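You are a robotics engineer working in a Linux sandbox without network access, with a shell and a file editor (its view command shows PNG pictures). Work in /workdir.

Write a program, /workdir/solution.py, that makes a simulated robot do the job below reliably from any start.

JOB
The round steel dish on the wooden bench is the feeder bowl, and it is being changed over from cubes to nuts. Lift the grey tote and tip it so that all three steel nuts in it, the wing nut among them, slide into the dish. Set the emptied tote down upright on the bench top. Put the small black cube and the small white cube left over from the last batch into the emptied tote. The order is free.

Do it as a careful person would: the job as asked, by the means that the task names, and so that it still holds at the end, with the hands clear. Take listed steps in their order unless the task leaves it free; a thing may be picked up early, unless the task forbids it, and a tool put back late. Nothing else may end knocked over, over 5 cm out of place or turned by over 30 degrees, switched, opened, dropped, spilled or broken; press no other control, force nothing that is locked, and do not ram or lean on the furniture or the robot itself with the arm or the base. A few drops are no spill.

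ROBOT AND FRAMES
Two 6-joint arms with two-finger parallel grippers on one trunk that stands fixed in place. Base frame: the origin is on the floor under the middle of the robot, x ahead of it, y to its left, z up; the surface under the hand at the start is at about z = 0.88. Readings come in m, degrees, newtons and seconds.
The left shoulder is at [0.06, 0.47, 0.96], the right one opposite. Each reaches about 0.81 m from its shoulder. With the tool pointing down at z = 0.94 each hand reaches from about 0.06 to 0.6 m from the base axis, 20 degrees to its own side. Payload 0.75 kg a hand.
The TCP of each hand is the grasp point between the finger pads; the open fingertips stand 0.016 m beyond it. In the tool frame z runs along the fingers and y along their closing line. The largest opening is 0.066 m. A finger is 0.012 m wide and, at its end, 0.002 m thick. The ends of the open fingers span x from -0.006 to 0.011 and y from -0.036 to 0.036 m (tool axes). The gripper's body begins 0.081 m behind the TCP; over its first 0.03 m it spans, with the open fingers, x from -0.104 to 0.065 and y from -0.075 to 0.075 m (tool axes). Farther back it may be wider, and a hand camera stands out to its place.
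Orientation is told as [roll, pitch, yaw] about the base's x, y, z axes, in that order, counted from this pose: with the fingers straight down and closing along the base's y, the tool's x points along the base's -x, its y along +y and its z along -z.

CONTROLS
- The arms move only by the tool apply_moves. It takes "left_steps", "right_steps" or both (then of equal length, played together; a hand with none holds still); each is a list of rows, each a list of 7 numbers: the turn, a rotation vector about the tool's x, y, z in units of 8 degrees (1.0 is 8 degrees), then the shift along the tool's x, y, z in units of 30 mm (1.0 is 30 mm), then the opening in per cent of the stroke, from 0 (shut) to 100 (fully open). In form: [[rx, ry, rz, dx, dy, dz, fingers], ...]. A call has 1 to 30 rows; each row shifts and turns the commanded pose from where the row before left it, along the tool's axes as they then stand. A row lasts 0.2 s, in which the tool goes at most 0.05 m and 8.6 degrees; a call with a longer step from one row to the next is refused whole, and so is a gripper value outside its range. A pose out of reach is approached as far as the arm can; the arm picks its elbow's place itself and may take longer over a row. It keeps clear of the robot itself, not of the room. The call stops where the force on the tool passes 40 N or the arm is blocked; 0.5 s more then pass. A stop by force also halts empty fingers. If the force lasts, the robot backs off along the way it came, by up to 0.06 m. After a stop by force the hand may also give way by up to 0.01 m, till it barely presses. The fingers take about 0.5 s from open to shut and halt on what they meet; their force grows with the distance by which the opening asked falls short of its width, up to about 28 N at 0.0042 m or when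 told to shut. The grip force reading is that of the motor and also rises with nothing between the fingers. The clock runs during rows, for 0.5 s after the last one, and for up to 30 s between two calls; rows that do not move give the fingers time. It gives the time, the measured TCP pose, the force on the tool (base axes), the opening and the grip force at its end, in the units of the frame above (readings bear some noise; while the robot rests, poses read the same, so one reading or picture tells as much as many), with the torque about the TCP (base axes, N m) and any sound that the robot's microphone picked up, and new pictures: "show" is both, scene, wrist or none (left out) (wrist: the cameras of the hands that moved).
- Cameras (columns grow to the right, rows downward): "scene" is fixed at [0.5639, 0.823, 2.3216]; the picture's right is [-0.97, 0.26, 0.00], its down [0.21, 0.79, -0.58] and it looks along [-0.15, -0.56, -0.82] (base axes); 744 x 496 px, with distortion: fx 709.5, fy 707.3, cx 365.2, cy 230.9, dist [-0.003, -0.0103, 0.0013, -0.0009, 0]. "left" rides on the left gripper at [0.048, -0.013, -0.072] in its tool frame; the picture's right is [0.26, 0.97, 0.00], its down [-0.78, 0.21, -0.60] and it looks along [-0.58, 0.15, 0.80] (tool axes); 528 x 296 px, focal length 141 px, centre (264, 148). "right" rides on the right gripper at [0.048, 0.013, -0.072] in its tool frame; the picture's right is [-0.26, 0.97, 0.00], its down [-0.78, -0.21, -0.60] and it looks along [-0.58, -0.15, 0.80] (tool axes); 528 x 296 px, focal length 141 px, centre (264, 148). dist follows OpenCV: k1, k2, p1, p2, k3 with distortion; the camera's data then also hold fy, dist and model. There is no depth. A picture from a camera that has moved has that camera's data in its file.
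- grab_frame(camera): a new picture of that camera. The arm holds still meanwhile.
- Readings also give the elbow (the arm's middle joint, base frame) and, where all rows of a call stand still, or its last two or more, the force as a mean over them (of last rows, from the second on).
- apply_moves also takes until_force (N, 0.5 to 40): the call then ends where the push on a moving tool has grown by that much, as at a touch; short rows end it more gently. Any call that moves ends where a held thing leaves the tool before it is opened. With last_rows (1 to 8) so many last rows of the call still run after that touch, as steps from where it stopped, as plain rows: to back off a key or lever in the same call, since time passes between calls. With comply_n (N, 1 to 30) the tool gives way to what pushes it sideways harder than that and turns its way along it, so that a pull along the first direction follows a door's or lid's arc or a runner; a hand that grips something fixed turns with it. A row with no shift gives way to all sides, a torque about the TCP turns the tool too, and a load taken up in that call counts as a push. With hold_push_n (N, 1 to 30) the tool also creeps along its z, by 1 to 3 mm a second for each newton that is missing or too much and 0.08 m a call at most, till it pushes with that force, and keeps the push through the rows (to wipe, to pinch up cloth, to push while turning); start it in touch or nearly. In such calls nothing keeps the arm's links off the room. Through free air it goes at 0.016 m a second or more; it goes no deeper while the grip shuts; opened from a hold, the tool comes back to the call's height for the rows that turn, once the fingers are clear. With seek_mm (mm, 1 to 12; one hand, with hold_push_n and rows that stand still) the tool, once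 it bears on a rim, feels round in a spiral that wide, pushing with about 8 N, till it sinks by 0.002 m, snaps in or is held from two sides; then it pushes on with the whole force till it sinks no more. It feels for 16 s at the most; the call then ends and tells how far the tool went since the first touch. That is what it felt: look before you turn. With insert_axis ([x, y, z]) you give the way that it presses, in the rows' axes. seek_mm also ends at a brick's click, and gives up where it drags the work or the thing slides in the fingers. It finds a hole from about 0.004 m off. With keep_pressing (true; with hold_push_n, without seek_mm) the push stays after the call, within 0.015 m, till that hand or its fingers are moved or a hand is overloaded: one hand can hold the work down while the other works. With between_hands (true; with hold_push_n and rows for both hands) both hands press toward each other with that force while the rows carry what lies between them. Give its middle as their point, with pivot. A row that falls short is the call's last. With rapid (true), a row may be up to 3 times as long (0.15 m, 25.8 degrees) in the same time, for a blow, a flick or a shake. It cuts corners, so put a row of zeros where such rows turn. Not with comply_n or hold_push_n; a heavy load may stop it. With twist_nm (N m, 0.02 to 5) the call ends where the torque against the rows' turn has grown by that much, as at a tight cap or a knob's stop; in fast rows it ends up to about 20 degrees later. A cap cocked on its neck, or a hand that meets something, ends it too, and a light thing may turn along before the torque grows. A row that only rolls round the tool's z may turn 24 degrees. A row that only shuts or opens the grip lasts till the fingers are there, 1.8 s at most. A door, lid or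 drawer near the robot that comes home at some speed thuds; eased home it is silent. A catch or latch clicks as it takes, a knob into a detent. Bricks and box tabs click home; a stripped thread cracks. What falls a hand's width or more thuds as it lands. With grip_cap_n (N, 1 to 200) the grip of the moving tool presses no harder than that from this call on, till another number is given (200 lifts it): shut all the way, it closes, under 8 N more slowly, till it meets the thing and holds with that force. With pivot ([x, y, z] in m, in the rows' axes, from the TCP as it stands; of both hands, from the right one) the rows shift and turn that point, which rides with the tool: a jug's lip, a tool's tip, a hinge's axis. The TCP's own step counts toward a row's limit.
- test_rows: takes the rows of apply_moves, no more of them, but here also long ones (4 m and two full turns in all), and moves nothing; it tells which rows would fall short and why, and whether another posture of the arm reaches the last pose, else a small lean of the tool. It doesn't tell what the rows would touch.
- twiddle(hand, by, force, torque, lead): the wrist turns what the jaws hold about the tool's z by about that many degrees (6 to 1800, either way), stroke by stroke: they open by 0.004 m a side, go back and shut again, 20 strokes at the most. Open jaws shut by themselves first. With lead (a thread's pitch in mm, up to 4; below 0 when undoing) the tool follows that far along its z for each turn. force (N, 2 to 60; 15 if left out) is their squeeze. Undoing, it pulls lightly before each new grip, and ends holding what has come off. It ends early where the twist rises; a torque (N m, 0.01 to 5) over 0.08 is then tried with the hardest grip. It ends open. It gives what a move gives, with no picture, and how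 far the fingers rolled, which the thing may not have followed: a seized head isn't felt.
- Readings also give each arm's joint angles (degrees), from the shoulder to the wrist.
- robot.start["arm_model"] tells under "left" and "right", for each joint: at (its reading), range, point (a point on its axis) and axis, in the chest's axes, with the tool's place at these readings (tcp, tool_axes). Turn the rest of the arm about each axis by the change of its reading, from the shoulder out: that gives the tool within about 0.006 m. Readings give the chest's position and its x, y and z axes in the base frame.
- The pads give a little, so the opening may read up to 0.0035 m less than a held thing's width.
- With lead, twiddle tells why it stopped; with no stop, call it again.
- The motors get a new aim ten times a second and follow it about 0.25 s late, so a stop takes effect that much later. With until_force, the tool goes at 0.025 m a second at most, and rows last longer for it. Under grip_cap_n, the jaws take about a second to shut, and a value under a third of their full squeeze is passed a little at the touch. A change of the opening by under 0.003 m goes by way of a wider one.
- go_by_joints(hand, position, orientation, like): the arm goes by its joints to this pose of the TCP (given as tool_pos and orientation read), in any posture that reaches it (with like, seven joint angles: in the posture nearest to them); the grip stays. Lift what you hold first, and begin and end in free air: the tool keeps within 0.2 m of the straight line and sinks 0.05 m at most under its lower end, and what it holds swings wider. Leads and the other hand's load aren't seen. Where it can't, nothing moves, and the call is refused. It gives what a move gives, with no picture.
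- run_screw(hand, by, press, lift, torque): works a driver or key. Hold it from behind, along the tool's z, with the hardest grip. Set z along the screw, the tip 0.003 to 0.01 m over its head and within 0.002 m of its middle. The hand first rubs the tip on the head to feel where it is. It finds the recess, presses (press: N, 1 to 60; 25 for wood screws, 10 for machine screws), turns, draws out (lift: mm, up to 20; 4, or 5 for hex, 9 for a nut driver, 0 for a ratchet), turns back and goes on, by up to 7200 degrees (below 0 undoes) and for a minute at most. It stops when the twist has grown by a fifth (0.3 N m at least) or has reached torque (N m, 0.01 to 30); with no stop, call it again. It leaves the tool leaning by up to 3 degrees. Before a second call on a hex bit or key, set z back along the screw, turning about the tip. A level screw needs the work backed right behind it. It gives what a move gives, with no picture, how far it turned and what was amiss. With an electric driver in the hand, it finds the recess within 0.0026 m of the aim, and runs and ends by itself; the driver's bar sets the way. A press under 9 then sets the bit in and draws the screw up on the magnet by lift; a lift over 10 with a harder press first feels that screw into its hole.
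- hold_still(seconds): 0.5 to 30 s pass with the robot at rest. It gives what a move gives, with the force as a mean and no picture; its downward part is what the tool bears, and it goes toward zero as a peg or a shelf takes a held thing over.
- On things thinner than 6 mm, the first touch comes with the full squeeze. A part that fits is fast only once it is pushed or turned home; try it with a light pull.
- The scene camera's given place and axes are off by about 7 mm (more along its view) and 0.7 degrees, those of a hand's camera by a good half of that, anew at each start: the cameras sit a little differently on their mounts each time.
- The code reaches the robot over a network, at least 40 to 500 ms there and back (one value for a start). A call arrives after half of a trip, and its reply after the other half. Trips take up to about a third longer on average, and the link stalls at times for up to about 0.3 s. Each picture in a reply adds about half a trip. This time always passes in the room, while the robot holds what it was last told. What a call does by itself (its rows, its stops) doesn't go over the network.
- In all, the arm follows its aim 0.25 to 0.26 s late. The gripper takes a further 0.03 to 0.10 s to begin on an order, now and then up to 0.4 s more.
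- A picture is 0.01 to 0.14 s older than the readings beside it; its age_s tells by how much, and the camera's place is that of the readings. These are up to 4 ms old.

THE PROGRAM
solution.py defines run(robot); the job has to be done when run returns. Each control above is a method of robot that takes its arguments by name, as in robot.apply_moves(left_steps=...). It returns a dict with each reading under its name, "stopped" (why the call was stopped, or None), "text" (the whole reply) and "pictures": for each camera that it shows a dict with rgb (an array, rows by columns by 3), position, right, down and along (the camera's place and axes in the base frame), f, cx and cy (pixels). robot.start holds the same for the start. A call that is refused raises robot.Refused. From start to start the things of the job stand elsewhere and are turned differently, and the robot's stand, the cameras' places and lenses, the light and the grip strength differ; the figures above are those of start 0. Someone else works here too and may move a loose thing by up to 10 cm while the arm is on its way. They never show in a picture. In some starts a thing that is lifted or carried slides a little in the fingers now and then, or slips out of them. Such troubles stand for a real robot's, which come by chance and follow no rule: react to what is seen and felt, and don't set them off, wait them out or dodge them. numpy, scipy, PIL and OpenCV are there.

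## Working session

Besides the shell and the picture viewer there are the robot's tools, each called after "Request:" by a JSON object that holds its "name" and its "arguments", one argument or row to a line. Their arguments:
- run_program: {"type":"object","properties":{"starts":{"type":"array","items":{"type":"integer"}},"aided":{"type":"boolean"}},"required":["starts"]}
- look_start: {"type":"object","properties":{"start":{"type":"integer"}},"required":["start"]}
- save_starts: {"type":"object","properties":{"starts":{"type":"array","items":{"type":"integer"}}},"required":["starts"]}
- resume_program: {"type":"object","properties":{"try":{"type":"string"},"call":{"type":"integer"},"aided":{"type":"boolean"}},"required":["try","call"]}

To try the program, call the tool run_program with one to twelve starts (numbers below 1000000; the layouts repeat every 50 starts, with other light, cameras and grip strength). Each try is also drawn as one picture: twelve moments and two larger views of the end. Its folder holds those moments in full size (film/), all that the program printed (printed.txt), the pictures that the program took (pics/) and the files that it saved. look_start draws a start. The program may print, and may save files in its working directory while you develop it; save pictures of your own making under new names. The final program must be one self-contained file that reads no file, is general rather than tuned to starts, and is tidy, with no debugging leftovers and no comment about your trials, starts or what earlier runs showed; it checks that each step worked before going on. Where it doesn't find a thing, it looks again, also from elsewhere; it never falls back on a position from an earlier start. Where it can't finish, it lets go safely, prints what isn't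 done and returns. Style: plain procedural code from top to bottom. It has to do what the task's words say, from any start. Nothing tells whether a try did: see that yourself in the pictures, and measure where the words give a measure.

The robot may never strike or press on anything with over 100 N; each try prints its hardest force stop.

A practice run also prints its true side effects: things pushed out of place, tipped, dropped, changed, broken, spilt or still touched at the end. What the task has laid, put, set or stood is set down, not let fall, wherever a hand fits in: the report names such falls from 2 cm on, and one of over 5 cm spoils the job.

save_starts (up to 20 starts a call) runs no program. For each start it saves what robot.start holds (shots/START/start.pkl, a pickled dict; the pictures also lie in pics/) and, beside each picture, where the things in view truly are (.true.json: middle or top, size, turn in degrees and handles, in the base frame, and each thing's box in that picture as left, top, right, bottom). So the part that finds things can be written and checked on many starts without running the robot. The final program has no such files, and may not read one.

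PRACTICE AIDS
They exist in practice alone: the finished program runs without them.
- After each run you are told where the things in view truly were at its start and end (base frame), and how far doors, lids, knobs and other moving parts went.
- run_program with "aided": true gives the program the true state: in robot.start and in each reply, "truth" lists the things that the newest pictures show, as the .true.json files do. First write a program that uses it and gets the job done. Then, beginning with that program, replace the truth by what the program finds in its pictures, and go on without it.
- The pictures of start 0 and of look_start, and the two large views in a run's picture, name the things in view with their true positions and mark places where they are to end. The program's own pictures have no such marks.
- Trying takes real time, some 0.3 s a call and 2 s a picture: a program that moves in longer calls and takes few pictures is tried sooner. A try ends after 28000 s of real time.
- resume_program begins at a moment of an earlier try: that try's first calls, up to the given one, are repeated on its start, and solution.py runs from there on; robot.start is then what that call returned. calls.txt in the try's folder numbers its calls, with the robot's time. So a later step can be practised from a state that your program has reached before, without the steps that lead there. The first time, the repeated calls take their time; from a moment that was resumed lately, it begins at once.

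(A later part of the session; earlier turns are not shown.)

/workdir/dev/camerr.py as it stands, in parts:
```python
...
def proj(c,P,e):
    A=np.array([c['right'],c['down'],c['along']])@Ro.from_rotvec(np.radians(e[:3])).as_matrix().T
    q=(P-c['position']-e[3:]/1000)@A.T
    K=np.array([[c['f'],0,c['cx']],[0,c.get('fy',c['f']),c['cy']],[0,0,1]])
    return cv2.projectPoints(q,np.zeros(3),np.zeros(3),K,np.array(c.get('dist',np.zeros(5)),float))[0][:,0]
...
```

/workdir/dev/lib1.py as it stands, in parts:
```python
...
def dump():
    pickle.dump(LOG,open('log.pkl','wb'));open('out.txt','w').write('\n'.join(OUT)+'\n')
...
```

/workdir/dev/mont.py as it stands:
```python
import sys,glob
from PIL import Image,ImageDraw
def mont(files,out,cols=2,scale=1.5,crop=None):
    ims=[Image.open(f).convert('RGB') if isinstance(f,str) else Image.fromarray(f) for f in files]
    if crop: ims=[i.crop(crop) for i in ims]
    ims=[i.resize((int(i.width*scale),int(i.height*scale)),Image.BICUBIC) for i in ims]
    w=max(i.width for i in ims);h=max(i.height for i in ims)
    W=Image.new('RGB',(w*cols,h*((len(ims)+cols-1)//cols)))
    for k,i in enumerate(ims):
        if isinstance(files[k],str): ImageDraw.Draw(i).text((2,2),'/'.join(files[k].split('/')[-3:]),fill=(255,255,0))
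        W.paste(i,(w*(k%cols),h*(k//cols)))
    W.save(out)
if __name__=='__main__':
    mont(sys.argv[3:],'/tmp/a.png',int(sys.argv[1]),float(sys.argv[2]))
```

View /tmp/a.png

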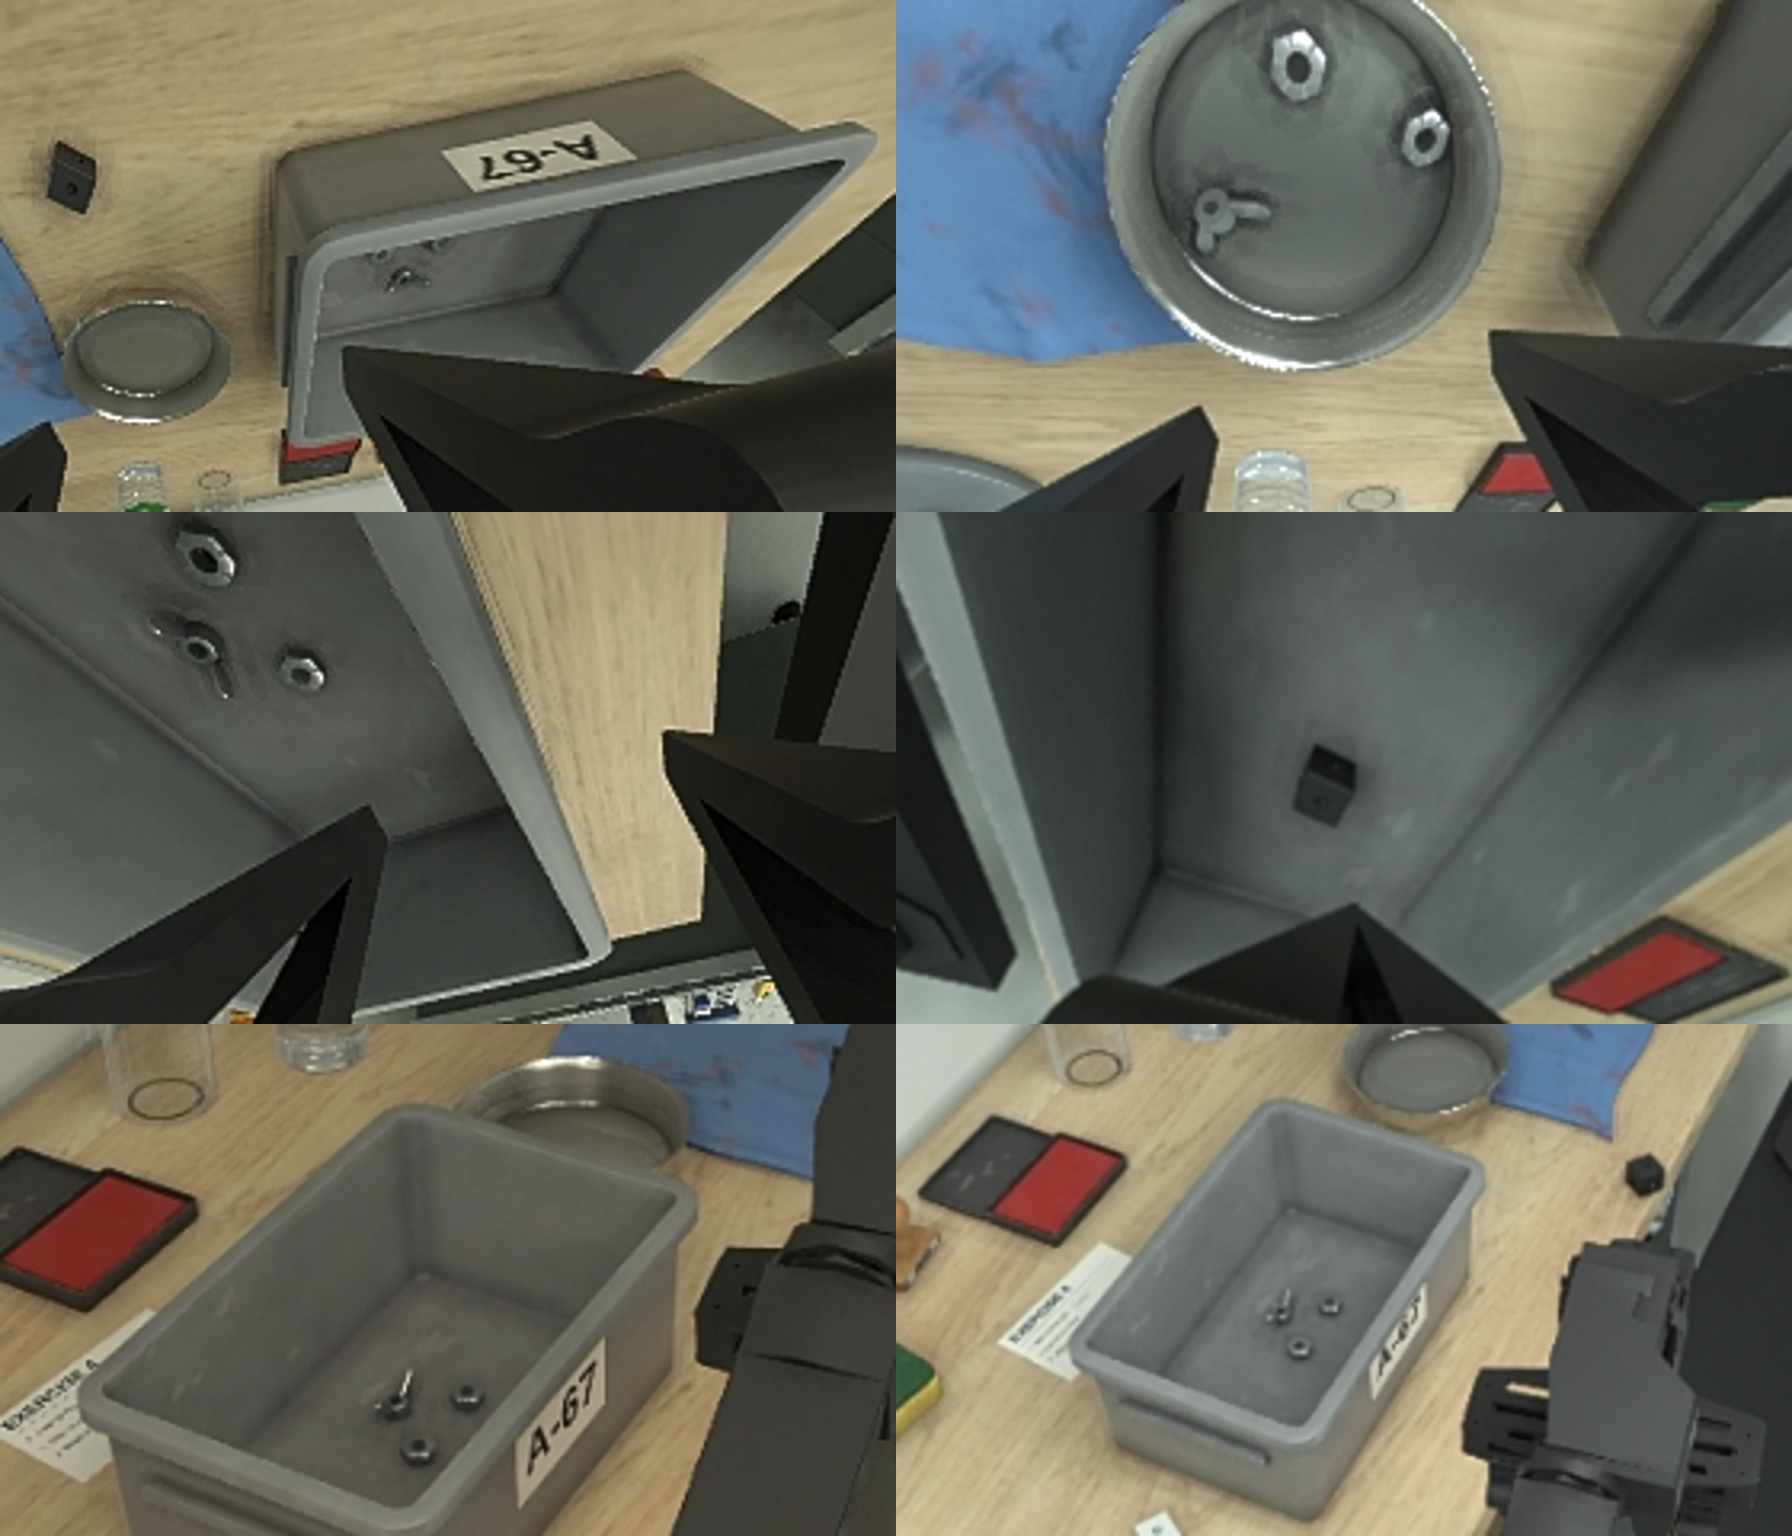

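```bash
mkdir -p /workdir/dev/src; cd /workdir/dev; cat > src/a_head.py <<'E'
import cv2
import numpy as np
from scipy.spatial.transform import Rotation

X, Y, Z = np.eye(3)
DOWN = np.diag([-1.0, 1.0, -1.0])
BENCH = 0.88
HEIGHT = {"tote": 0.12, "dish": 0.042, "black cube": 0.025, "white cube": 0.025}


# ---------------------------------------------------------------- geometry

def turn(vector):
    """Rotation matrix of a rotation vector in degrees."""
    return Rotation.from_rotvec(np.radians(vector)).as_matrix()


def turn_vector(matrix):
    return np.degrees(Rotation.from_matrix(matrix).as_rotvec())


def heading(vector):
    return np.degrees(np.arctan2(vector[1], vector[0]))


def length(vector):
    return np.linalg.norm(vector, axis=-1)


def ramp(value, zero, one):
    return np.clip((value - zero) / (one - zero), 0, 1)
E
cat > src/b_vision.py <<'E'


# ---------------------------------------------------------------- shapes
# A shape is a table of edge points: place, direction, the normals of the two
# faces that meet there, and the weight where both faces show. The origin of
# a thing is the middle of its foot.

def edge_point(place, first, second, crease):
    along = np.cross(first, second)
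    return np.r_[place, along / length(along), first, second, crease]


def ring(half_x, half_y, radius, z, step, arc_points):
    """Places and outward normals along a level rectangle with round corners."""
    points = []
    for quarter in range(4):
        frame = turn(90 * quarter * Z)
        out, side = (half_y, half_x) if quarter % 2 else (half_x, half_y)
        count = int(round(2 * (side - radius) / step))
        for i in range(count):
            points.append((frame @ [out, (side - radius) * ((2 * i + 1) / count - 1), z], frame @ X))
        for i in range(arc_points):
            normal = turn(90 * (i + 0.5) / arc_points * Z) @ X
            points.append((frame @ ([out - radius, side - radius, z] + radius * normal), frame @ normal))
    return points


def tote_shape(d=(.0995,.1495,.018,.119,.108,.089,.139,.008,.088,.138,.012,.002,.091,.141)):
    rows = [edge_point(p, Z, n, 0.2) for p, n in ring(d[0], d[1], d[2], d[3], 0.024, 2)]
    rows += [edge_point(p, n, n - 0.2 * Z, 0.7) for p, n in ring(d[0], d[1], d[2], d[4], 0.024, 2)]
    rows += [np.r_[p, np.cross(Z, n), Z, Z, 0.6] for p, n in ring(d[5], d[6], d[7], d[3], 0.024, 0)]
    rows += [edge_point(p, n - 0.1 * Z, -Z, 0.4) for p, n in ring(d[8], d[9], d[10], d[11], 0.024, 0)]
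    for z in (0.015, 0.04, 0.065):
        for p, n in ring(d[8]+(d[12]-d[8])*z/.11, d[9]+(d[13]-d[9])*z/.11, d[10], z, 1, 3):
            rows.append(edge_point(p, turn(-15 * Z) @ n, turn(15 * Z) @ n, 0))
    return np.float32(rows)


def dish_shape(d=(.075,.041,.060,.005)):
    rows = [edge_point(p, Z, 0.01 * n - Z, 1) for p, n in ring(d[0], d[0], d[0], d[1], 1, 12)]
    return np.float32(rows)


def cube_shape():
    faces = [X, Y, Z, -X, -Y, -Z]
    return np.float32([edge_point(0.0125 * (Z + a + b + along * np.cross(a, b)), a, b, 0.3)
                       for i, a in enumerate(faces) for b in faces[:i] if a @ b == 0
                       for along in (-0.7, -0.35, 0, 0.35, 0.7)])


SHAPE = {"tote": tote_shape(), "dish": dish_shape(), "black cube": cube_shape(), "white cube": cube_shape()}


# ---------------------------------------------------------------- pictures

def project(view, points):
    """Columns and rows of points given in the base frame."""
    local = (points - view["position"]) @ view["axes"]
    return local[..., :2] / np.maximum(local[..., 2:], 1e-3) * view["f"] + view["centre"]


def colour_planes(rgb):
    """Log brightness, red against blue, and green against both."""
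    red, green, blue = np.log(cv2.GaussianBlur(np.float32(rgb), (0, 0), 0.7) + 6).transpose(2, 0, 1)
    return np.dstack([(red + green + blue) / 3, red - blue, green - (red + blue) / 2])


def wood_colour(rgb):
    """The bench's colour in this camera: the large patch that is warmer than the room."""
    pixels = colour_planes(rgb).reshape(-1, 3)
    pixels = pixels[pixels[:, 0] > np.percentile(pixels[:, 0], 40)]
    warmth = pixels[:, 1] - np.percentile(pixels[:, 1], 30)
    return np.median(pixels[(warmth > 0.2) & (warmth < 0.5)], axis=0)


def finger_mask(view, hand, opening):
    mask = np.zeros(view["size"], np.uint8)
    return mask > 0


def make_view(picture, wood, hand=None, opening=0):
    """Prepare a picture for fitting: colour likelihoods and distances to edges by direction."""
    rgb, f, cx, cy = (picture[key] for key in ("rgb", "f", "cx", "cy"))
    if "dist" in picture:
        lens = np.array([[f, 0, cx], [0, picture["fy"], cy], [0, 0, 1]])
        rgb = cv2.undistort(rgb, lens, np.array(picture["dist"], float), None, np.array([[f, 0, cx], [0, f, cy], [0, 0, 1]]))
    view = {"position": np.array(picture["position"]), "f": f, "centre": np.array([cx, cy]), "size": rgb.shape[:2],
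            "axes": np.column_stack([picture[key] for key in ("right", "down", "along")]), "rgb": rgb}
    planes = colour_planes(rgb) - wood
    light, cool, green = planes[..., 0], planes[..., 1] / -0.33, planes[..., 2]
    wooden = (abs(cool) < 0.25) & (abs(green) < 0.05) & (light > -0.7)
    if wooden.mean() > 0.01:
        light = light - np.median(light[wooden])
    plain = ramp(cool, 2.0, 1.6) * ramp(abs(green), 0.2, 0.12)
    grey = plain * ramp(cool + 0.6 * np.maximum(0, -0.3 - light), 0.2, 0.5)
    view["light"] = light
    view["tote"] = grey * ramp(light, -1.7, -1.3) * ramp(light, 0.15, -0.1)
    view["dish"] = grey * ramp(light, -1.4, -1.0)
    view["black cube"] = plain * ramp(cool, -0.5, 0) * ramp(light, -0.5, -0.85)
    view["white cube"] = grey * ramp(light, -0.55, -0.3)
    view["open"] = np.float32(~finger_mask(view, hand, opening))

    smooth = np.log(cv2.GaussianBlur(np.float32(rgb), (0, 0), 0.9) + 25)
    smooth = smooth @ np.float32([[0.33, 1], [0.33, 0], [0.33, -1]])
    slope = (cv2.Sobel(smooth, cv2.CV_32F, 1, 0) + 1j * cv2.Sobel(smooth, cv2.CV_32F, 0, 1)) / 8
    slope = np.sqrt((slope ** 2).sum(axis=2)) * (1 - 0.6 * cv2.erode(np.float32(wooden), np.ones((5, 5))))
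    edges = cv2.Canny(np.int16(4000 * slope.real), np.int16(4000 * slope.imag), 60, 120, L2gradient=True) > 0
    facing = np.angle(slope) / np.pi * 16
    view["gaps"] = np.vstack([cv2.distanceTransform(np.uint8(~(edges & (abs((facing - k + 8) % 16 - 8) < 1.7))), cv2.DIST_L2, 5)
                              for k in range(16)])
    view["edges"] = edges
    return view


# ---------------------------------------------------------------- fitting

def sample(image, columns, rows):
    return cv2.remap(image, columns, rows, cv2.INTER_LINEAR)


def agreement(view, name, places, frames, blur):
    """For each pose: how well the thing's outline fits the picture, and how much of it is in sight."""
    shape = SHAPE[name]
    to_camera = np.float32(view["axes"].T @ frames)
    eye = np.float32(np.einsum("nji,nj->ni", frames, view["position"] - places))
    x, y, z = (to_camera @ shape[:, :3].T - to_camera @ eye[..., None]).transpose(1, 0, 2)
    dx, dy, dz = (to_camera @ shape[:, 3:6].T).transpose(1, 0, 2)
    z = np.maximum(z, 1e-3)
    u, v = x / z * float(view["f"]) + float(view["centre"][0]), y / z * float(view["f"]) + float(view["centre"][1])
    across_u, across_v = dy * z - y * dz, x * dz - dx * z
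    first, second = (np.float32(eye @ n.T > (n * shape[:, :3]).sum(axis=1)) for n in (shape[:, 6:9], shape[:, 9:12]))
    outline = abs(first - second)
    weight = outline + first * second * shape[:, 12]
    in_sight = sample(view["open"], u, v)
    facing = np.round(np.arctan2(across_v, across_u) * (16 / np.pi)) % 16
    on_edge = 1 / (1 + (np.minimum(sample(view["gaps"], u, v + facing * view["size"][0]), 999) / blur) ** 2)
    reach = (first - second) * (1 + blur) / (np.hypot(across_u, across_v) + 1e-9)
    inside = sample(view[name], u - reach * across_u, v - reach * across_v)
    outside = sample(view[name], u + reach * across_u, v + reach * across_v)
    edge_fit = (weight * in_sight * on_edge).sum(axis=1) / ((weight * in_sight).sum(axis=1) + 1)
    colour_fit = (outline * in_sight * inside * (1 - 0.6 * outside)).sum(axis=1) / ((outline * in_sight).sum(axis=1) + 1)
    return edge_fit * (0.25 + 0.75 * colour_fit), (weight * in_sight).sum(axis=1) / weight.sum(axis=1)


def refine(view, name, place, frame, pivot, spread, tries=2500):
    """Evolve the pose that fits best near a guess.

    The seven unknowns are a shift, a spin about the thing's own axis and a
    turn about the pivot; spread gives the likely size of each.
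    """
    def poses(genes):
        change = genes * spread
        swing = turn(change[:, 4:])
        return (pivot + np.einsum("nij,nj->ni", swing, place + change[:, :3] - pivot),
                swing @ frame @ turn(np.outer(change[:, 3], Z)))

    dice = np.random.default_rng(SEED[0])
    genes = dice.normal(size=(tries, 7)) * dice.uniform(0.3, 1.3, (tries, 1))
    widest = np.clip(0.6 * spread[0] * view["f"] / length(place - view["position"]), 2, 8)
    for blur in np.r_[np.geomspace(widest, 1.2, 22), [1.2] * 8]:
        fit, in_sight = agreement(view, name, *poses(genes), float(blur))
        order = np.argsort(0.004 * (genes ** 2).sum(axis=1) - fit * in_sight ** 0.25)[:50]
        best = genes[order]
        a, b, c = dice.integers(50, size=(3, 250))
        genes = np.vstack([best, best[a] + 0.6 * (best[b] - best[c]) + dice.normal(size=(250, 7)) * 0.01 * blur])
    places, frames = poses(best[:1])
    return {"place": places[0], "frame": frames[0], "fit": fit[order[0]], "in sight": in_sight[order[0]]}
SEED=[0]


def search(view, name, low, high, pivot):
    """The best match for a thing that stands upright somewhere within a patch of the bench."""
    step, yaws, wobble = {"tote": (0.02, range(-90, 90, 10), 1), "dish": (0.008, [0], 1)}.get(name, (0.006, [0, 30, 60], 0.3))
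    grid = np.stack(np.meshgrid(np.arange(low[0], high[0], step), np.arange(low[1], high[1], step), BENCH), -1).reshape(-1, 3)
    blur = float(np.clip(0.4 * step * view["f"] / np.median(length(grid - view["position"])), 1.5, 6))
    scores = []
    for yaw in yaws:
        fit, in_sight = agreement(view, name, grid, np.tile(turn(yaw * Z), (len(grid), 1, 1)), blur)
        scores.append(fit * in_sight ** 0.5)
    scores = np.array(scores)
    matches = []
    for _ in range(3):
        yaw, spot = np.unravel_index(scores.argmax(), scores.shape)
        scores[:, length(grid - grid[spot]) < 0.03] = 0
        matches.append(refine(view, name, grid[spot], turn(yaws[yaw] * Z), grid[spot],
                              [step, step, 0.01 * wobble, 6 / wobble, 3 * wobble, 3 * wobble, 0], 600))
    return max(matches, key=lambda match: match["fit"] * match["in sight"] ** 0.5)
E
cat > vt.py <<'E'
import pickle,json,glob,time,sys,os
D=os.path.dirname(os.path.abspath(__file__))
exec(open(D+'/src/a_head.py').read()+open(D+'/src/b_vision.py').read())
from mont import mont
np.set_printoptions(precision=3,suppress=True,linewidth=220)
def draw(view,items,scale=2,base=None):
    im=cv2.resize(view['rgb'] if base is None else base,None,fx=scale,fy=scale,interpolation=cv2.INTER_CUBIC)
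    for name,m in items:
        s=SHAPE[name];eye=m['frame'].T@(view['position']-m['place'])
        a=((eye-s[:,:3])*s[:,6:9]).sum(1)>0;b=((eye-s[:,:3])*s[:,9:12]).sum(1)>0
        uv=(project(view,m['place']+s[:,:3]@m['frame'].T)+.5)*scale-.5
        for p,i,j,w in zip(uv,a,b,s[:,12]):
            if (i!=j or (i and w>0)) and abs(p).max()<1e4: cv2.circle(im,tuple(int(round(x*8)) for x in p),10,(255,0,0) if i!=j else (0,255,0),-1,cv2.LINE_AA,3)
    return im
def shot(s):
    r=pickle.load(open(f'{D}/../shots/{s}/start.pkl','rb'))
    T=[t for c in('scene','left','right') for t in json.load(open(f'{D}/../shots/{s}/pics/000_{c}.true.json'))['things']]
    return r,truths(T)
def truths(T):
    o={}
    for t in T:
        n={'grey tote':'tote','steel parts dish':'dish'}.get(t['name'])
        if t['name']=='cube' and t['centre'][1]<.55: n='white cube' if t['centre'][1]>0 else 'black cube'
        if n: o[n]=t
    return o
E
cat > t1.py <<'E'
from vt import *
ims=[]
for s in map(int,sys.argv[1:]):
    r,T=shot(s);p=r['pictures']['scene'];t0=time.time()
    v=make_view(p,wood_colour(p['rgb']));o=f'{s} view {time.time()-t0:.2f}';it=[]
    for n in SHAPE:
        t0=time.time();m=search(v,n,[.2,-.52],[.72,.46],None);it.append((n,m))
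        o+=f" | {n} {m['fit']:.2f} {np.round((m['place']-T[n]['centre'])[:2]*1000) if n in T else '?'} {time.time()-t0:.1f}s"
    print(o);ims.append(draw(v,it,1.25));ims.append(np.uint8(cv2.resize(np.dstack([v['edges']*255.,v['tote']*200,v['white cube']*255]),None,fx=1.25,fy=1.25)))
mont(ims[:4],'/tmp/a.png',2,1)
E
python3 t1.py 0 15 5 8 26 38
```

```text
0 view 0.19 | tote 0.25 [  75. -423.] 0.5s | dish 0.25 [ 5. 17.] 0.1s | black cube 0.37 [ -19. -280.] 0.3s | white cube 0.40 [-150. -122.] 0.3s
15 view 0.17 | tote 0.26 [-107. -361.] 0.5s | dish 0.24 [-412.  404.] 0.1s | black cube 0.40 [-40. 390.] 0.3s | white cube 0.37 [  79. -161.] 0.3s
5 view 0.16 | tote 0.32 [  79. -387.] 0.5s | dish 0.27 [  7. -15.] 0.1s | black cube 0.26 [-126.  597.] 0.2s | white cube 0.39 [ 271. -250.] 0.2s
8 view 0.15 | tote 0.24 [181.  -6.] 0.5s | dish 0.37 [ 154. -230.] 0.1s | black cube 0.30 [272. 572.] 0.2s | white cube 0.34 [  93. -394.] 0.2s
26 view 0.15 | tote 0.22 [ -60. -358.] 0.5s | dish 0.24 [-125.  268.] 0.1s | black cube 0.30 [ 96. 471.] 0.2s | white cube 0.39 ? 0.2s
38 view 0.15 | tote 0.18 [217. -35.] 0.5s | dish 0.29 [-46. 215.] 0.1s | black cube 0.26 [346. 295.] 0.2s | white cube 0.30 [ 244. -532.] 0.2s
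```

View /tmp/a.png

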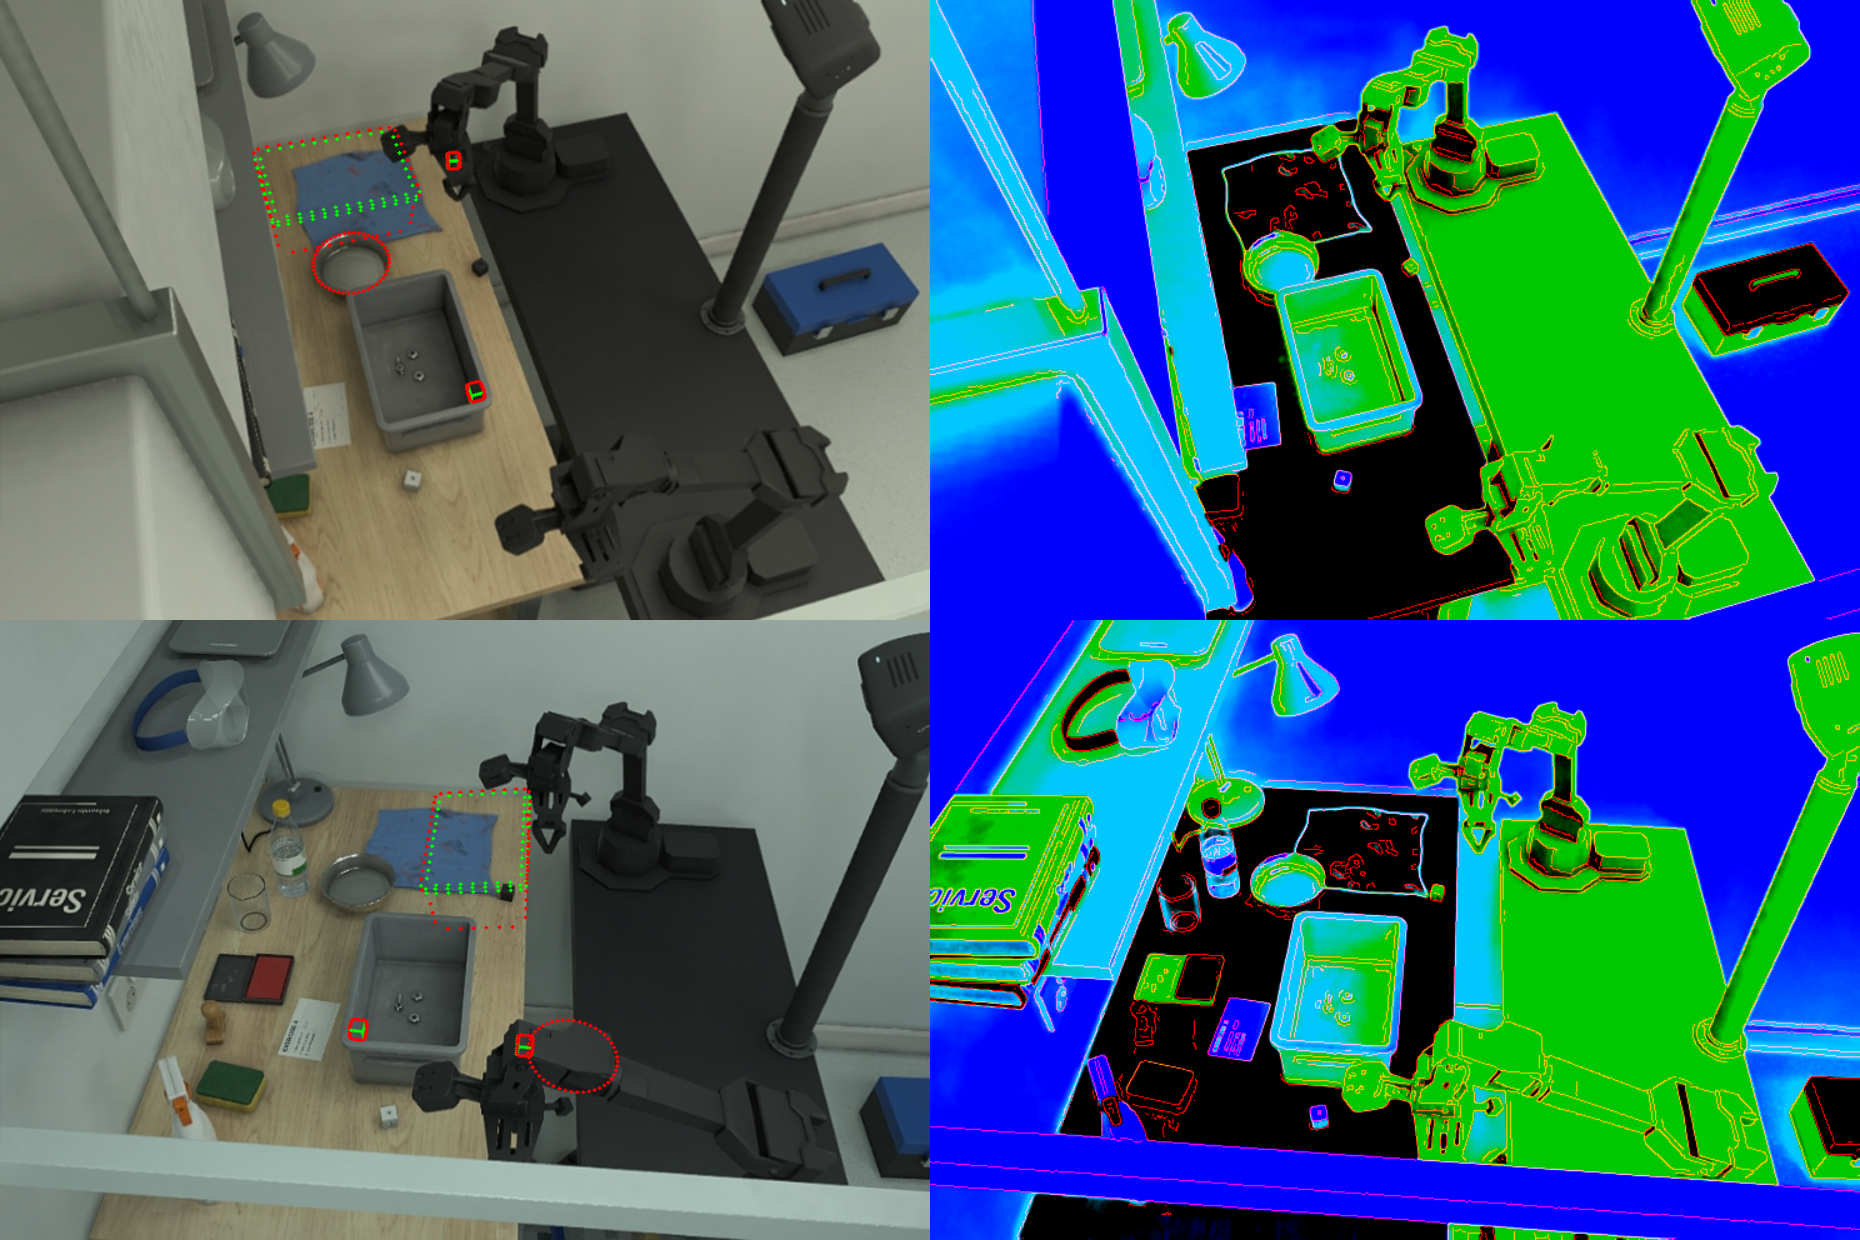

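```bash
cd /workdir/dev; sed -i 's/reach = (first - second)/reach = (second - first)/' src/b_vision.py; python3 t1.py $(seq 0 49) | sed 's/ [0-9.]*s//g; s/view [0-9.]*//; s/ cube//g'
```

```text
0  | tote 0.67 [ 3. 15.] | dish 0.66 [ 4. 14.] | black 0.61 [ 3. 16.] | white 0.63 [ 1. 17.]
1  | tote 0.67 [  7. -15.] | dish 0.85 [  6. -12.] | black 0.63 [ 7. -6.] | white 0.75 [  8. -10.]
2  | tote 0.71 [20.  2.] | dish 0.86 [20. -1.] | black 0.67 [17. -2.] | white 0.62 [17.  2.]
3  | tote 0.69 [-16. -16.] | dish 0.79 [-19. -20.] | black 0.68 [-17.  -9.] | white 0.72 [-15.  -9.]
4  | tote 0.73 [  9. -17.] | dish 0.63 [ 11. -23.] | black 0.69 [  4. -13.] | white 0.64 [ 4. -9.]
5  | tote 0.49 [  5. -12.] | dish 0.70 [  6. -17.] | black 0.45 [-15. 290.] | white 0.65 [  2. -10.]
6  | tote 0.67 [-10.  10.] | dish 0.82 [-6.  7.] | black 0.58 [-8. 10.] | white 0.72 [-11.  10.]
7  | tote 0.66 [8. 2.] | dish 0.73 [10.  2.] | black 0.66 [9. 4.] | white 0.69 [8. 6.]
8  | tote 0.59 [-8. -1.] | dish 0.67 [-10.  -0.] | black 0.64 [-11.   5.] | white 0.45 [250. 165.]
9  | tote 0.68 [ 21. -13.] | dish 0.48 [22. -9.] | black 0.59 [18.  0.] | white 0.57 [14. -3.]
10  | tote 0.73 [-2. -1.] | dish 0.85 [-3. -2.] | black 0.71 [-3. -1.] | white 0.61 [-0. -2.]
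11  | tote 0.61 [ 5. -3.] | dish 0.65 [3. 4.] | black 0.36 [  -2. -241.] | white 0.64 [2. 2.]
12  | tote 0.67 [-27. -25.] | dish 0.69 [-30. -29.] | black 0.53 [-31. -24.] | white 0.66 [-26. -23.]
13  | tote 0.70 [-3.  6.] | dish 0.67 [-4.  8.] | black 0.62 [-3. 11.] | white 0.63 [-2.  9.]
14  | tote 0.69 [-2.  9.] | dish 0.75 [-1.  9.] | black 0.69 [-1.  7.] | white 0.70 [-4.  7.]
15  | tote 0.67 [4. 9.] | dish 0.84 [1. 2.] | black 0.66 [-2. 12.] | white 0.80 [5. 9.]
16  | tote 0.59 [ 0. 16.] | dish 0.76 [ 0. 12.] | black 0.69 [-1. 15.] | white 0.62 [-2. 14.]
17  | tote 0.63 [15.  7.] | dish 0.63 [18.  5.] | black 0.49 [16.  3.] | white 0.83 [12.  4.]
18  | tote 0.67 [6. 5.] | dish 0.78 [7. 6.] | black 0.39 [ 20. 284.] | white 0.67 [5. 8.]
19  | tote 0.68 [-2. -8.] | dish 0.80 [  1. -10.] | black 0.64 [  0. -11.] | white 0.76 [ 1. -8.]
20  | tote 0.74 [ 6. 16.] | dish 0.70 [-0. 19.] | black 0.59 [-1. 26.] | white 0.67 [ 3. 18.]
21  | tote 0.70 [7. 6.] | dish 0.82 [11.  0.] | black 0.62 [7. 6.] | white 0.71 [5. 6.]
22  | tote 0.60 [ -1. -22.] | dish 0.57 [  1. -22.] | black 0.47 [-172.  220.] | white 0.38 [ 134. -119.]
23  | tote 0.71 [ 6. -5.] | dish 0.65 [ 9. -7.] | black 0.71 [ 5. -6.] | white 0.78 [ 0. -1.]
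24  | tote 0.66 [  6. -16.] | dish 0.73 [  5. -24.] | black 0.82 [  2. -25.] | white 0.64 [  9. -18.]
25  | tote 0.69 [9. 8.] | dish 0.71 [13.  5.] | black 0.67 [12.  7.] | white 0.69 [8. 9.]
26  | tote 0.48 [12.  6.] | dish 0.63 [12. 12.] | black 0.63 [ 9. 15.] | white 0.38 ?
27  | tote 0.72 [1. 9.] | dish 0.82 [2. 7.] | black 0.66 [2. 9.] | white 0.57 [3. 8.]
28  | tote 0.41 [-2. -5.] | dish 0.56 [-4. -5.] | black 0.71 [-5. -0.] | white 0.43 [  34. -190.]
29  | tote 0.66 [-15. -14.] | dish 0.69 [-18. -12.] | black 0.71 [-16.  -9.] | white 0.73 [-14.  -8.]
30  | tote 0.68 [ 3. -1.] | dish 0.64 [ 9. -3.] | black 0.72 [ 4. -4.] | white 0.35 ?
31  | tote 0.62 [17. -7.] | dish 0.68 [ 19. -11.] | black 0.66 [ 19. -13.] | white 0.66 [16. -8.]
32  | tote 0.69 [3. 3.] | dish 0.83 [-0.  5.] | black 0.66 [-2.  4.] | white 0.59 [-6.  9.]
33  | tote 0.66 [-13.   4.] | dish 0.87 [-17.   1.] | black 0.30 [-158.  465.] | white 0.78 [-13.   3.]
34  | tote 0.68 [ -4. -25.] | dish 0.86 [ -3. -22.] | black 0.76 [ -3. -23.] | white 0.89 [ -6. -19.]
35  | tote 0.72 [-7. -3.] | dish 0.81 [-5. -8.] | black 0.68 [-6. -7.] | white 0.56 [-4. -8.]
36  | tote 0.76 [-5.  9.] | dish 0.65 [-7. 12.] | black 0.67 [-6. 10.] | white 0.65 [-9. 12.]
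37  | tote 0.64 [10. -2.] | dish 0.83 [12.  3.] | black 0.74 [11. -1.] | white 0.71 [3. 3.]
38  | tote 0.42 [ 19. -12.] | dish 0.44 [ 28. -30.] | black 0.69 [ 22. -21.] | white 0.82 [ 19. -13.]
39  | tote 0.70 [  0. -16.] | dish 0.74 [  3. -22.] | black 0.65 [  2. -24.] | white 0.68 [ -0. -15.]
40  | tote 0.70 [20. -1.] | dish 0.62 [24. -7.] | black 0.46 [-87. 644.] | white 0.49 [-140. -275.]
41  | tote 0.65 [  6. -13.] | dish 0.57 [  7. -21.] | black 0.70 [  5. -20.] | white 0.78 [  8. -14.]
42  | tote 0.66 [-5.  8.] | dish 0.66 [-4. 12.] | black 0.56 [-3. 17.] | white 0.66 [-3. 11.]
43  | tote 0.74 [ 9. -2.] | dish 0.80 [10.  1.] | black 0.66 [7. 1.] | white 0.65 [3. 6.]
44  | tote 0.69 [ -4. -20.] | dish 0.75 [ -6. -24.] | black 0.61 [ -6. -18.] | white 0.66 [ -4. -18.]
45  | tote 0.68 [18. -6.] | dish 0.69 [15. -1.] | black 0.69 [11. -0.] | white 0.66 [8. 5.]
46  | tote 0.66 [-1. -8.] | dish 0.88 [ 2. -6.] | black 0.56 [ -1. -19.] | white 0.68 [ -3. -11.]
47  | tote 0.68 [-2.  3.] | dish 0.45 [-1.  9.] | black 0.61 [-1.  8.] | white 0.69 [-1.  7.]
48  | tote 0.53 [-5. -6.] | dish 0.58 [-10.  -2.] | black 0.64 [-12.   5.] | white 0.43 [ 220. -608.]
49  | tote 0.53 [  9. -33.] | dish 0.54 [  1. -25.] | black 0.39 [-104.  172.] | white 0.72 [ -1. -17.]
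```

```bash
cd /workdir/dev; python3 - <<'E'
import re
s=open('src/b_vision.py').read()
a=s.index('def finger_mask');b=s.index('def make_view')
s=s[:a]+'''def unhidden(view, hand):
    """1 where a hand's camera sees past its own fingers; hand is (place, frame, opening)."""
    mask = np.ones(view["size"], np.float32)
    for side in (-1, 1) if hand else ():
        place, frame, opening = hand
        corners = np.array([[x, side * (opening / 2 + y), z] for z, xs, ys in FINGER for x in xs for y in ys])
        cv2.fillConvexPoly(mask, cv2.convexHull(np.int32(project(view, place + corners @ frame.T))), 0)
    return mask
FINGER = ((0.016, (-0.009, 0.015), (-0.004, 0.007)), (-0.03, (-0.025, 0.02), (-0.003, 0.025)), (-0.065, (-0.03, 0.015), (-0.003, 0.03)))


'''+s[b:]
s=s.replace('hand=None, opening=0','hand=None').replace('np.float32(~finger_mask(view, hand, opening))','unhidden(view, hand)')
open('src/b_vision.py','w').write(s)
E
cat >> vt.py <<'E'
def pose(r,h): return np.array(r[h+'_tool_pos']),Rotation.from_euler('xyz',r[h+'_orientation'],degrees=True).as_matrix()@DOWN
def mv(r,c,r0): return make_view(r['pictures'][c],wood_colour(r0['pictures'][c]['rgb']),None if c=='scene' else (*pose(r,c),r[c+'_grip_width']))
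def log(d): return pickle.load(open(f'{D}/../runs/{d}/log.pkl','rb'))
E
cat > t2.py <<'E'
from vt import *
ims=[]
for c in('right','left'):
    A=[]
    for s in range(50):
        r,T=shot(s);A.append(r['pictures'][c]['rgb'])
    v=mv(r,c,r);im=np.uint8(np.percentile(A,10,axis=0));im[cv2.Canny(np.uint8(v['open']*255),50,100)>0]=(255,0,0);ims.append(im)
for d in('006_start0','006_start9'):
  L=log(d)
  for t,r in L:
    if t in('cube_in','cube_up') and 'left' in r['pictures']:
        v=mv(r,'left',L[0][1]);im=v['rgb'].copy();im[cv2.Canny(np.uint8(v['open']*255),50,100)>0]=(255,0,0);ims.append(im)
mont(ims,'/tmp/a.png',3,1.2)
E
python3 t2.py
```

```text
(no output)
```

View /tmp/a.png

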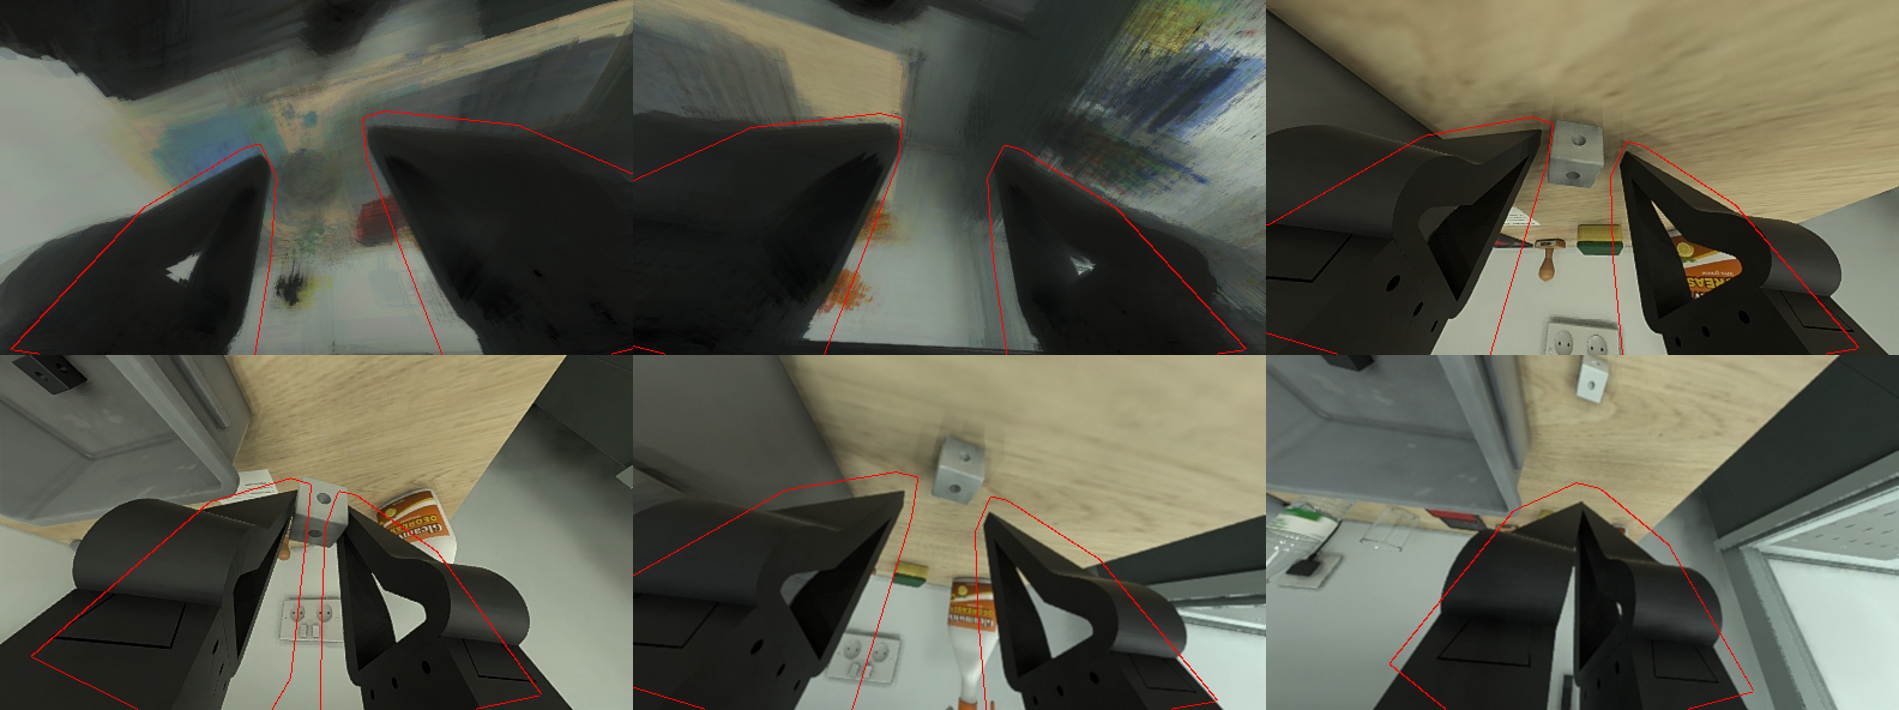

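```bash
cd /workdir/dev; python3 - <<'E'
import re
s=open('src/b_vision.py').read()
s=re.sub(r'FINGER = .*','FINGER = ((0.016, (-0.008, 0.013), (-0.002, 0.006)), (-0.035, (-0.025, 0.018), (0.001, 0.042)), (-0.065, (-0.04, 0.015), (0.003, 0.055)))',s)
open('src/b_vision.py','w').write(s)
E
cat >> vt.py <<'E'
from scipy.optimize import least_squares
def true_tote(t,R0):
    def f(v):
        R=turn(v)@R0;a=-R[:,1];n=np.hypot(a[0],a[1])
        return np.r_[((np.degrees(np.arctan2(a[1],a[0]))-t['yaw']+180)%360-180)*n,np.degrees(np.arccos(np.clip(R[2,2],-1,1)))-t['tilt'],(np.abs(R[2])@[.2,.3,.12]-np.diff(t['foot_top_z'])[0])*700,v*.03]
    R=turn(least_squares(f,np.full(3,.1)).x)@R0
    return np.array(t['centre'])-.06*R[:,2],R
E
cat > t3.py <<'E'
from vt import *
ims=[];data=[]
for d in sorted(os.listdir('../runs')):
  if d[:3] not in('006','007'): continue
  L=log(d);o=d[4:]
  G=turn(-8*Y)@turn(20*X)@turn(90*Z)@DOWN
  for t,r in L:
    c='left' if t in('lview','th102','th114','th132') else 'right'
    if t in('survey','above','near','lview','th114') and c in r['pictures'] and not(c=='left' and '47' in d):
        v=mv(r,c,L[0][1]);p,R=pose(r,'right');T=truths(r['truth'])
        tp,tR=true_tote(T['tote'],R@G.T if c=='left' else np.eye(3))
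        if c=='right': m=refine(v,'tote',tp+[.01,-.01,0],tR,p,[.02,.02,.008,4,3,3,0])
        else: m=refine(v,'tote',p-R@G.T@[-.09,0,.08],R@G.T,p,[.02,.02,.02,0,6,6,6],6000)
        data.append((v,m,c))
        o+=f" | {t} {m['fit']:.2f} {m['in sight']:.1f}"
        if d in('007_start21','007_start15'): ims.append(draw(v,[('tote',m)],1.2))
  print(o)
mont(ims,'/tmp/a.png',3,1)
pickle.dump([({k:v[k] for k in('position','f','centre','axes','rgb','edges','open')},m,c) for v,m,c in data],open('/tmp/data.pkl','wb'))
E
time python3 t3.py
```

```text
start0 | survey 0.60 0.5 | above 0.69 0.6 | near 0.63 0.4
start12 | survey 0.64 0.7 | above 0.73 0.6 | near 0.66 0.5
start3 | survey 0.51 0.5 | above 0.71 0.5 | near 0.63 0.5
start5 | survey 0.56 0.6 | above 0.72 0.6 | near 0.59 0.5
start8 | survey 0.42 0.7 | above 0.72 0.6 | near 0.66 0.5
start9 | survey 0.70 0.8 | above 0.71 0.6 | near 0.65 0.5
start14 | survey 0.57 0.7 | above 0.43 0.8 | near 0.60 0.5 | lview 0.73 0.8 | lview 0.59 0.8 | th114 0.59 0.8
start15 | survey 0.59 0.5 | above 0.55 0.8 | near 0.64 0.5 | lview 0.68 0.7 | lview 0.59 0.8 | th114 0.60 0.8
start21 | survey 0.57 0.4 | above 0.49 0.9 | near 0.67 0.5 | lview 0.73 0.8 | lview 0.59 0.8 | th114 0.56 0.8
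start3 | survey 0.50 0.5 | above 0.59 0.8 | near 0.63 0.5 | lview 0.66 0.5 | lview 0.60 0.7 | th114 0.55 0.7
start38 | survey 0.56 0.5 | above 0.53 0.9 | near 0.65 0.5 | lview 0.67 0.7 | lview 0.63 0.8 | th114 0.55 0.8
start47 | survey 0.59 0.4 | above 0.49 0.9 | near 0.61 0.5
real	0m12.117s
user	0m16.341s
sys	0m1.153s
```

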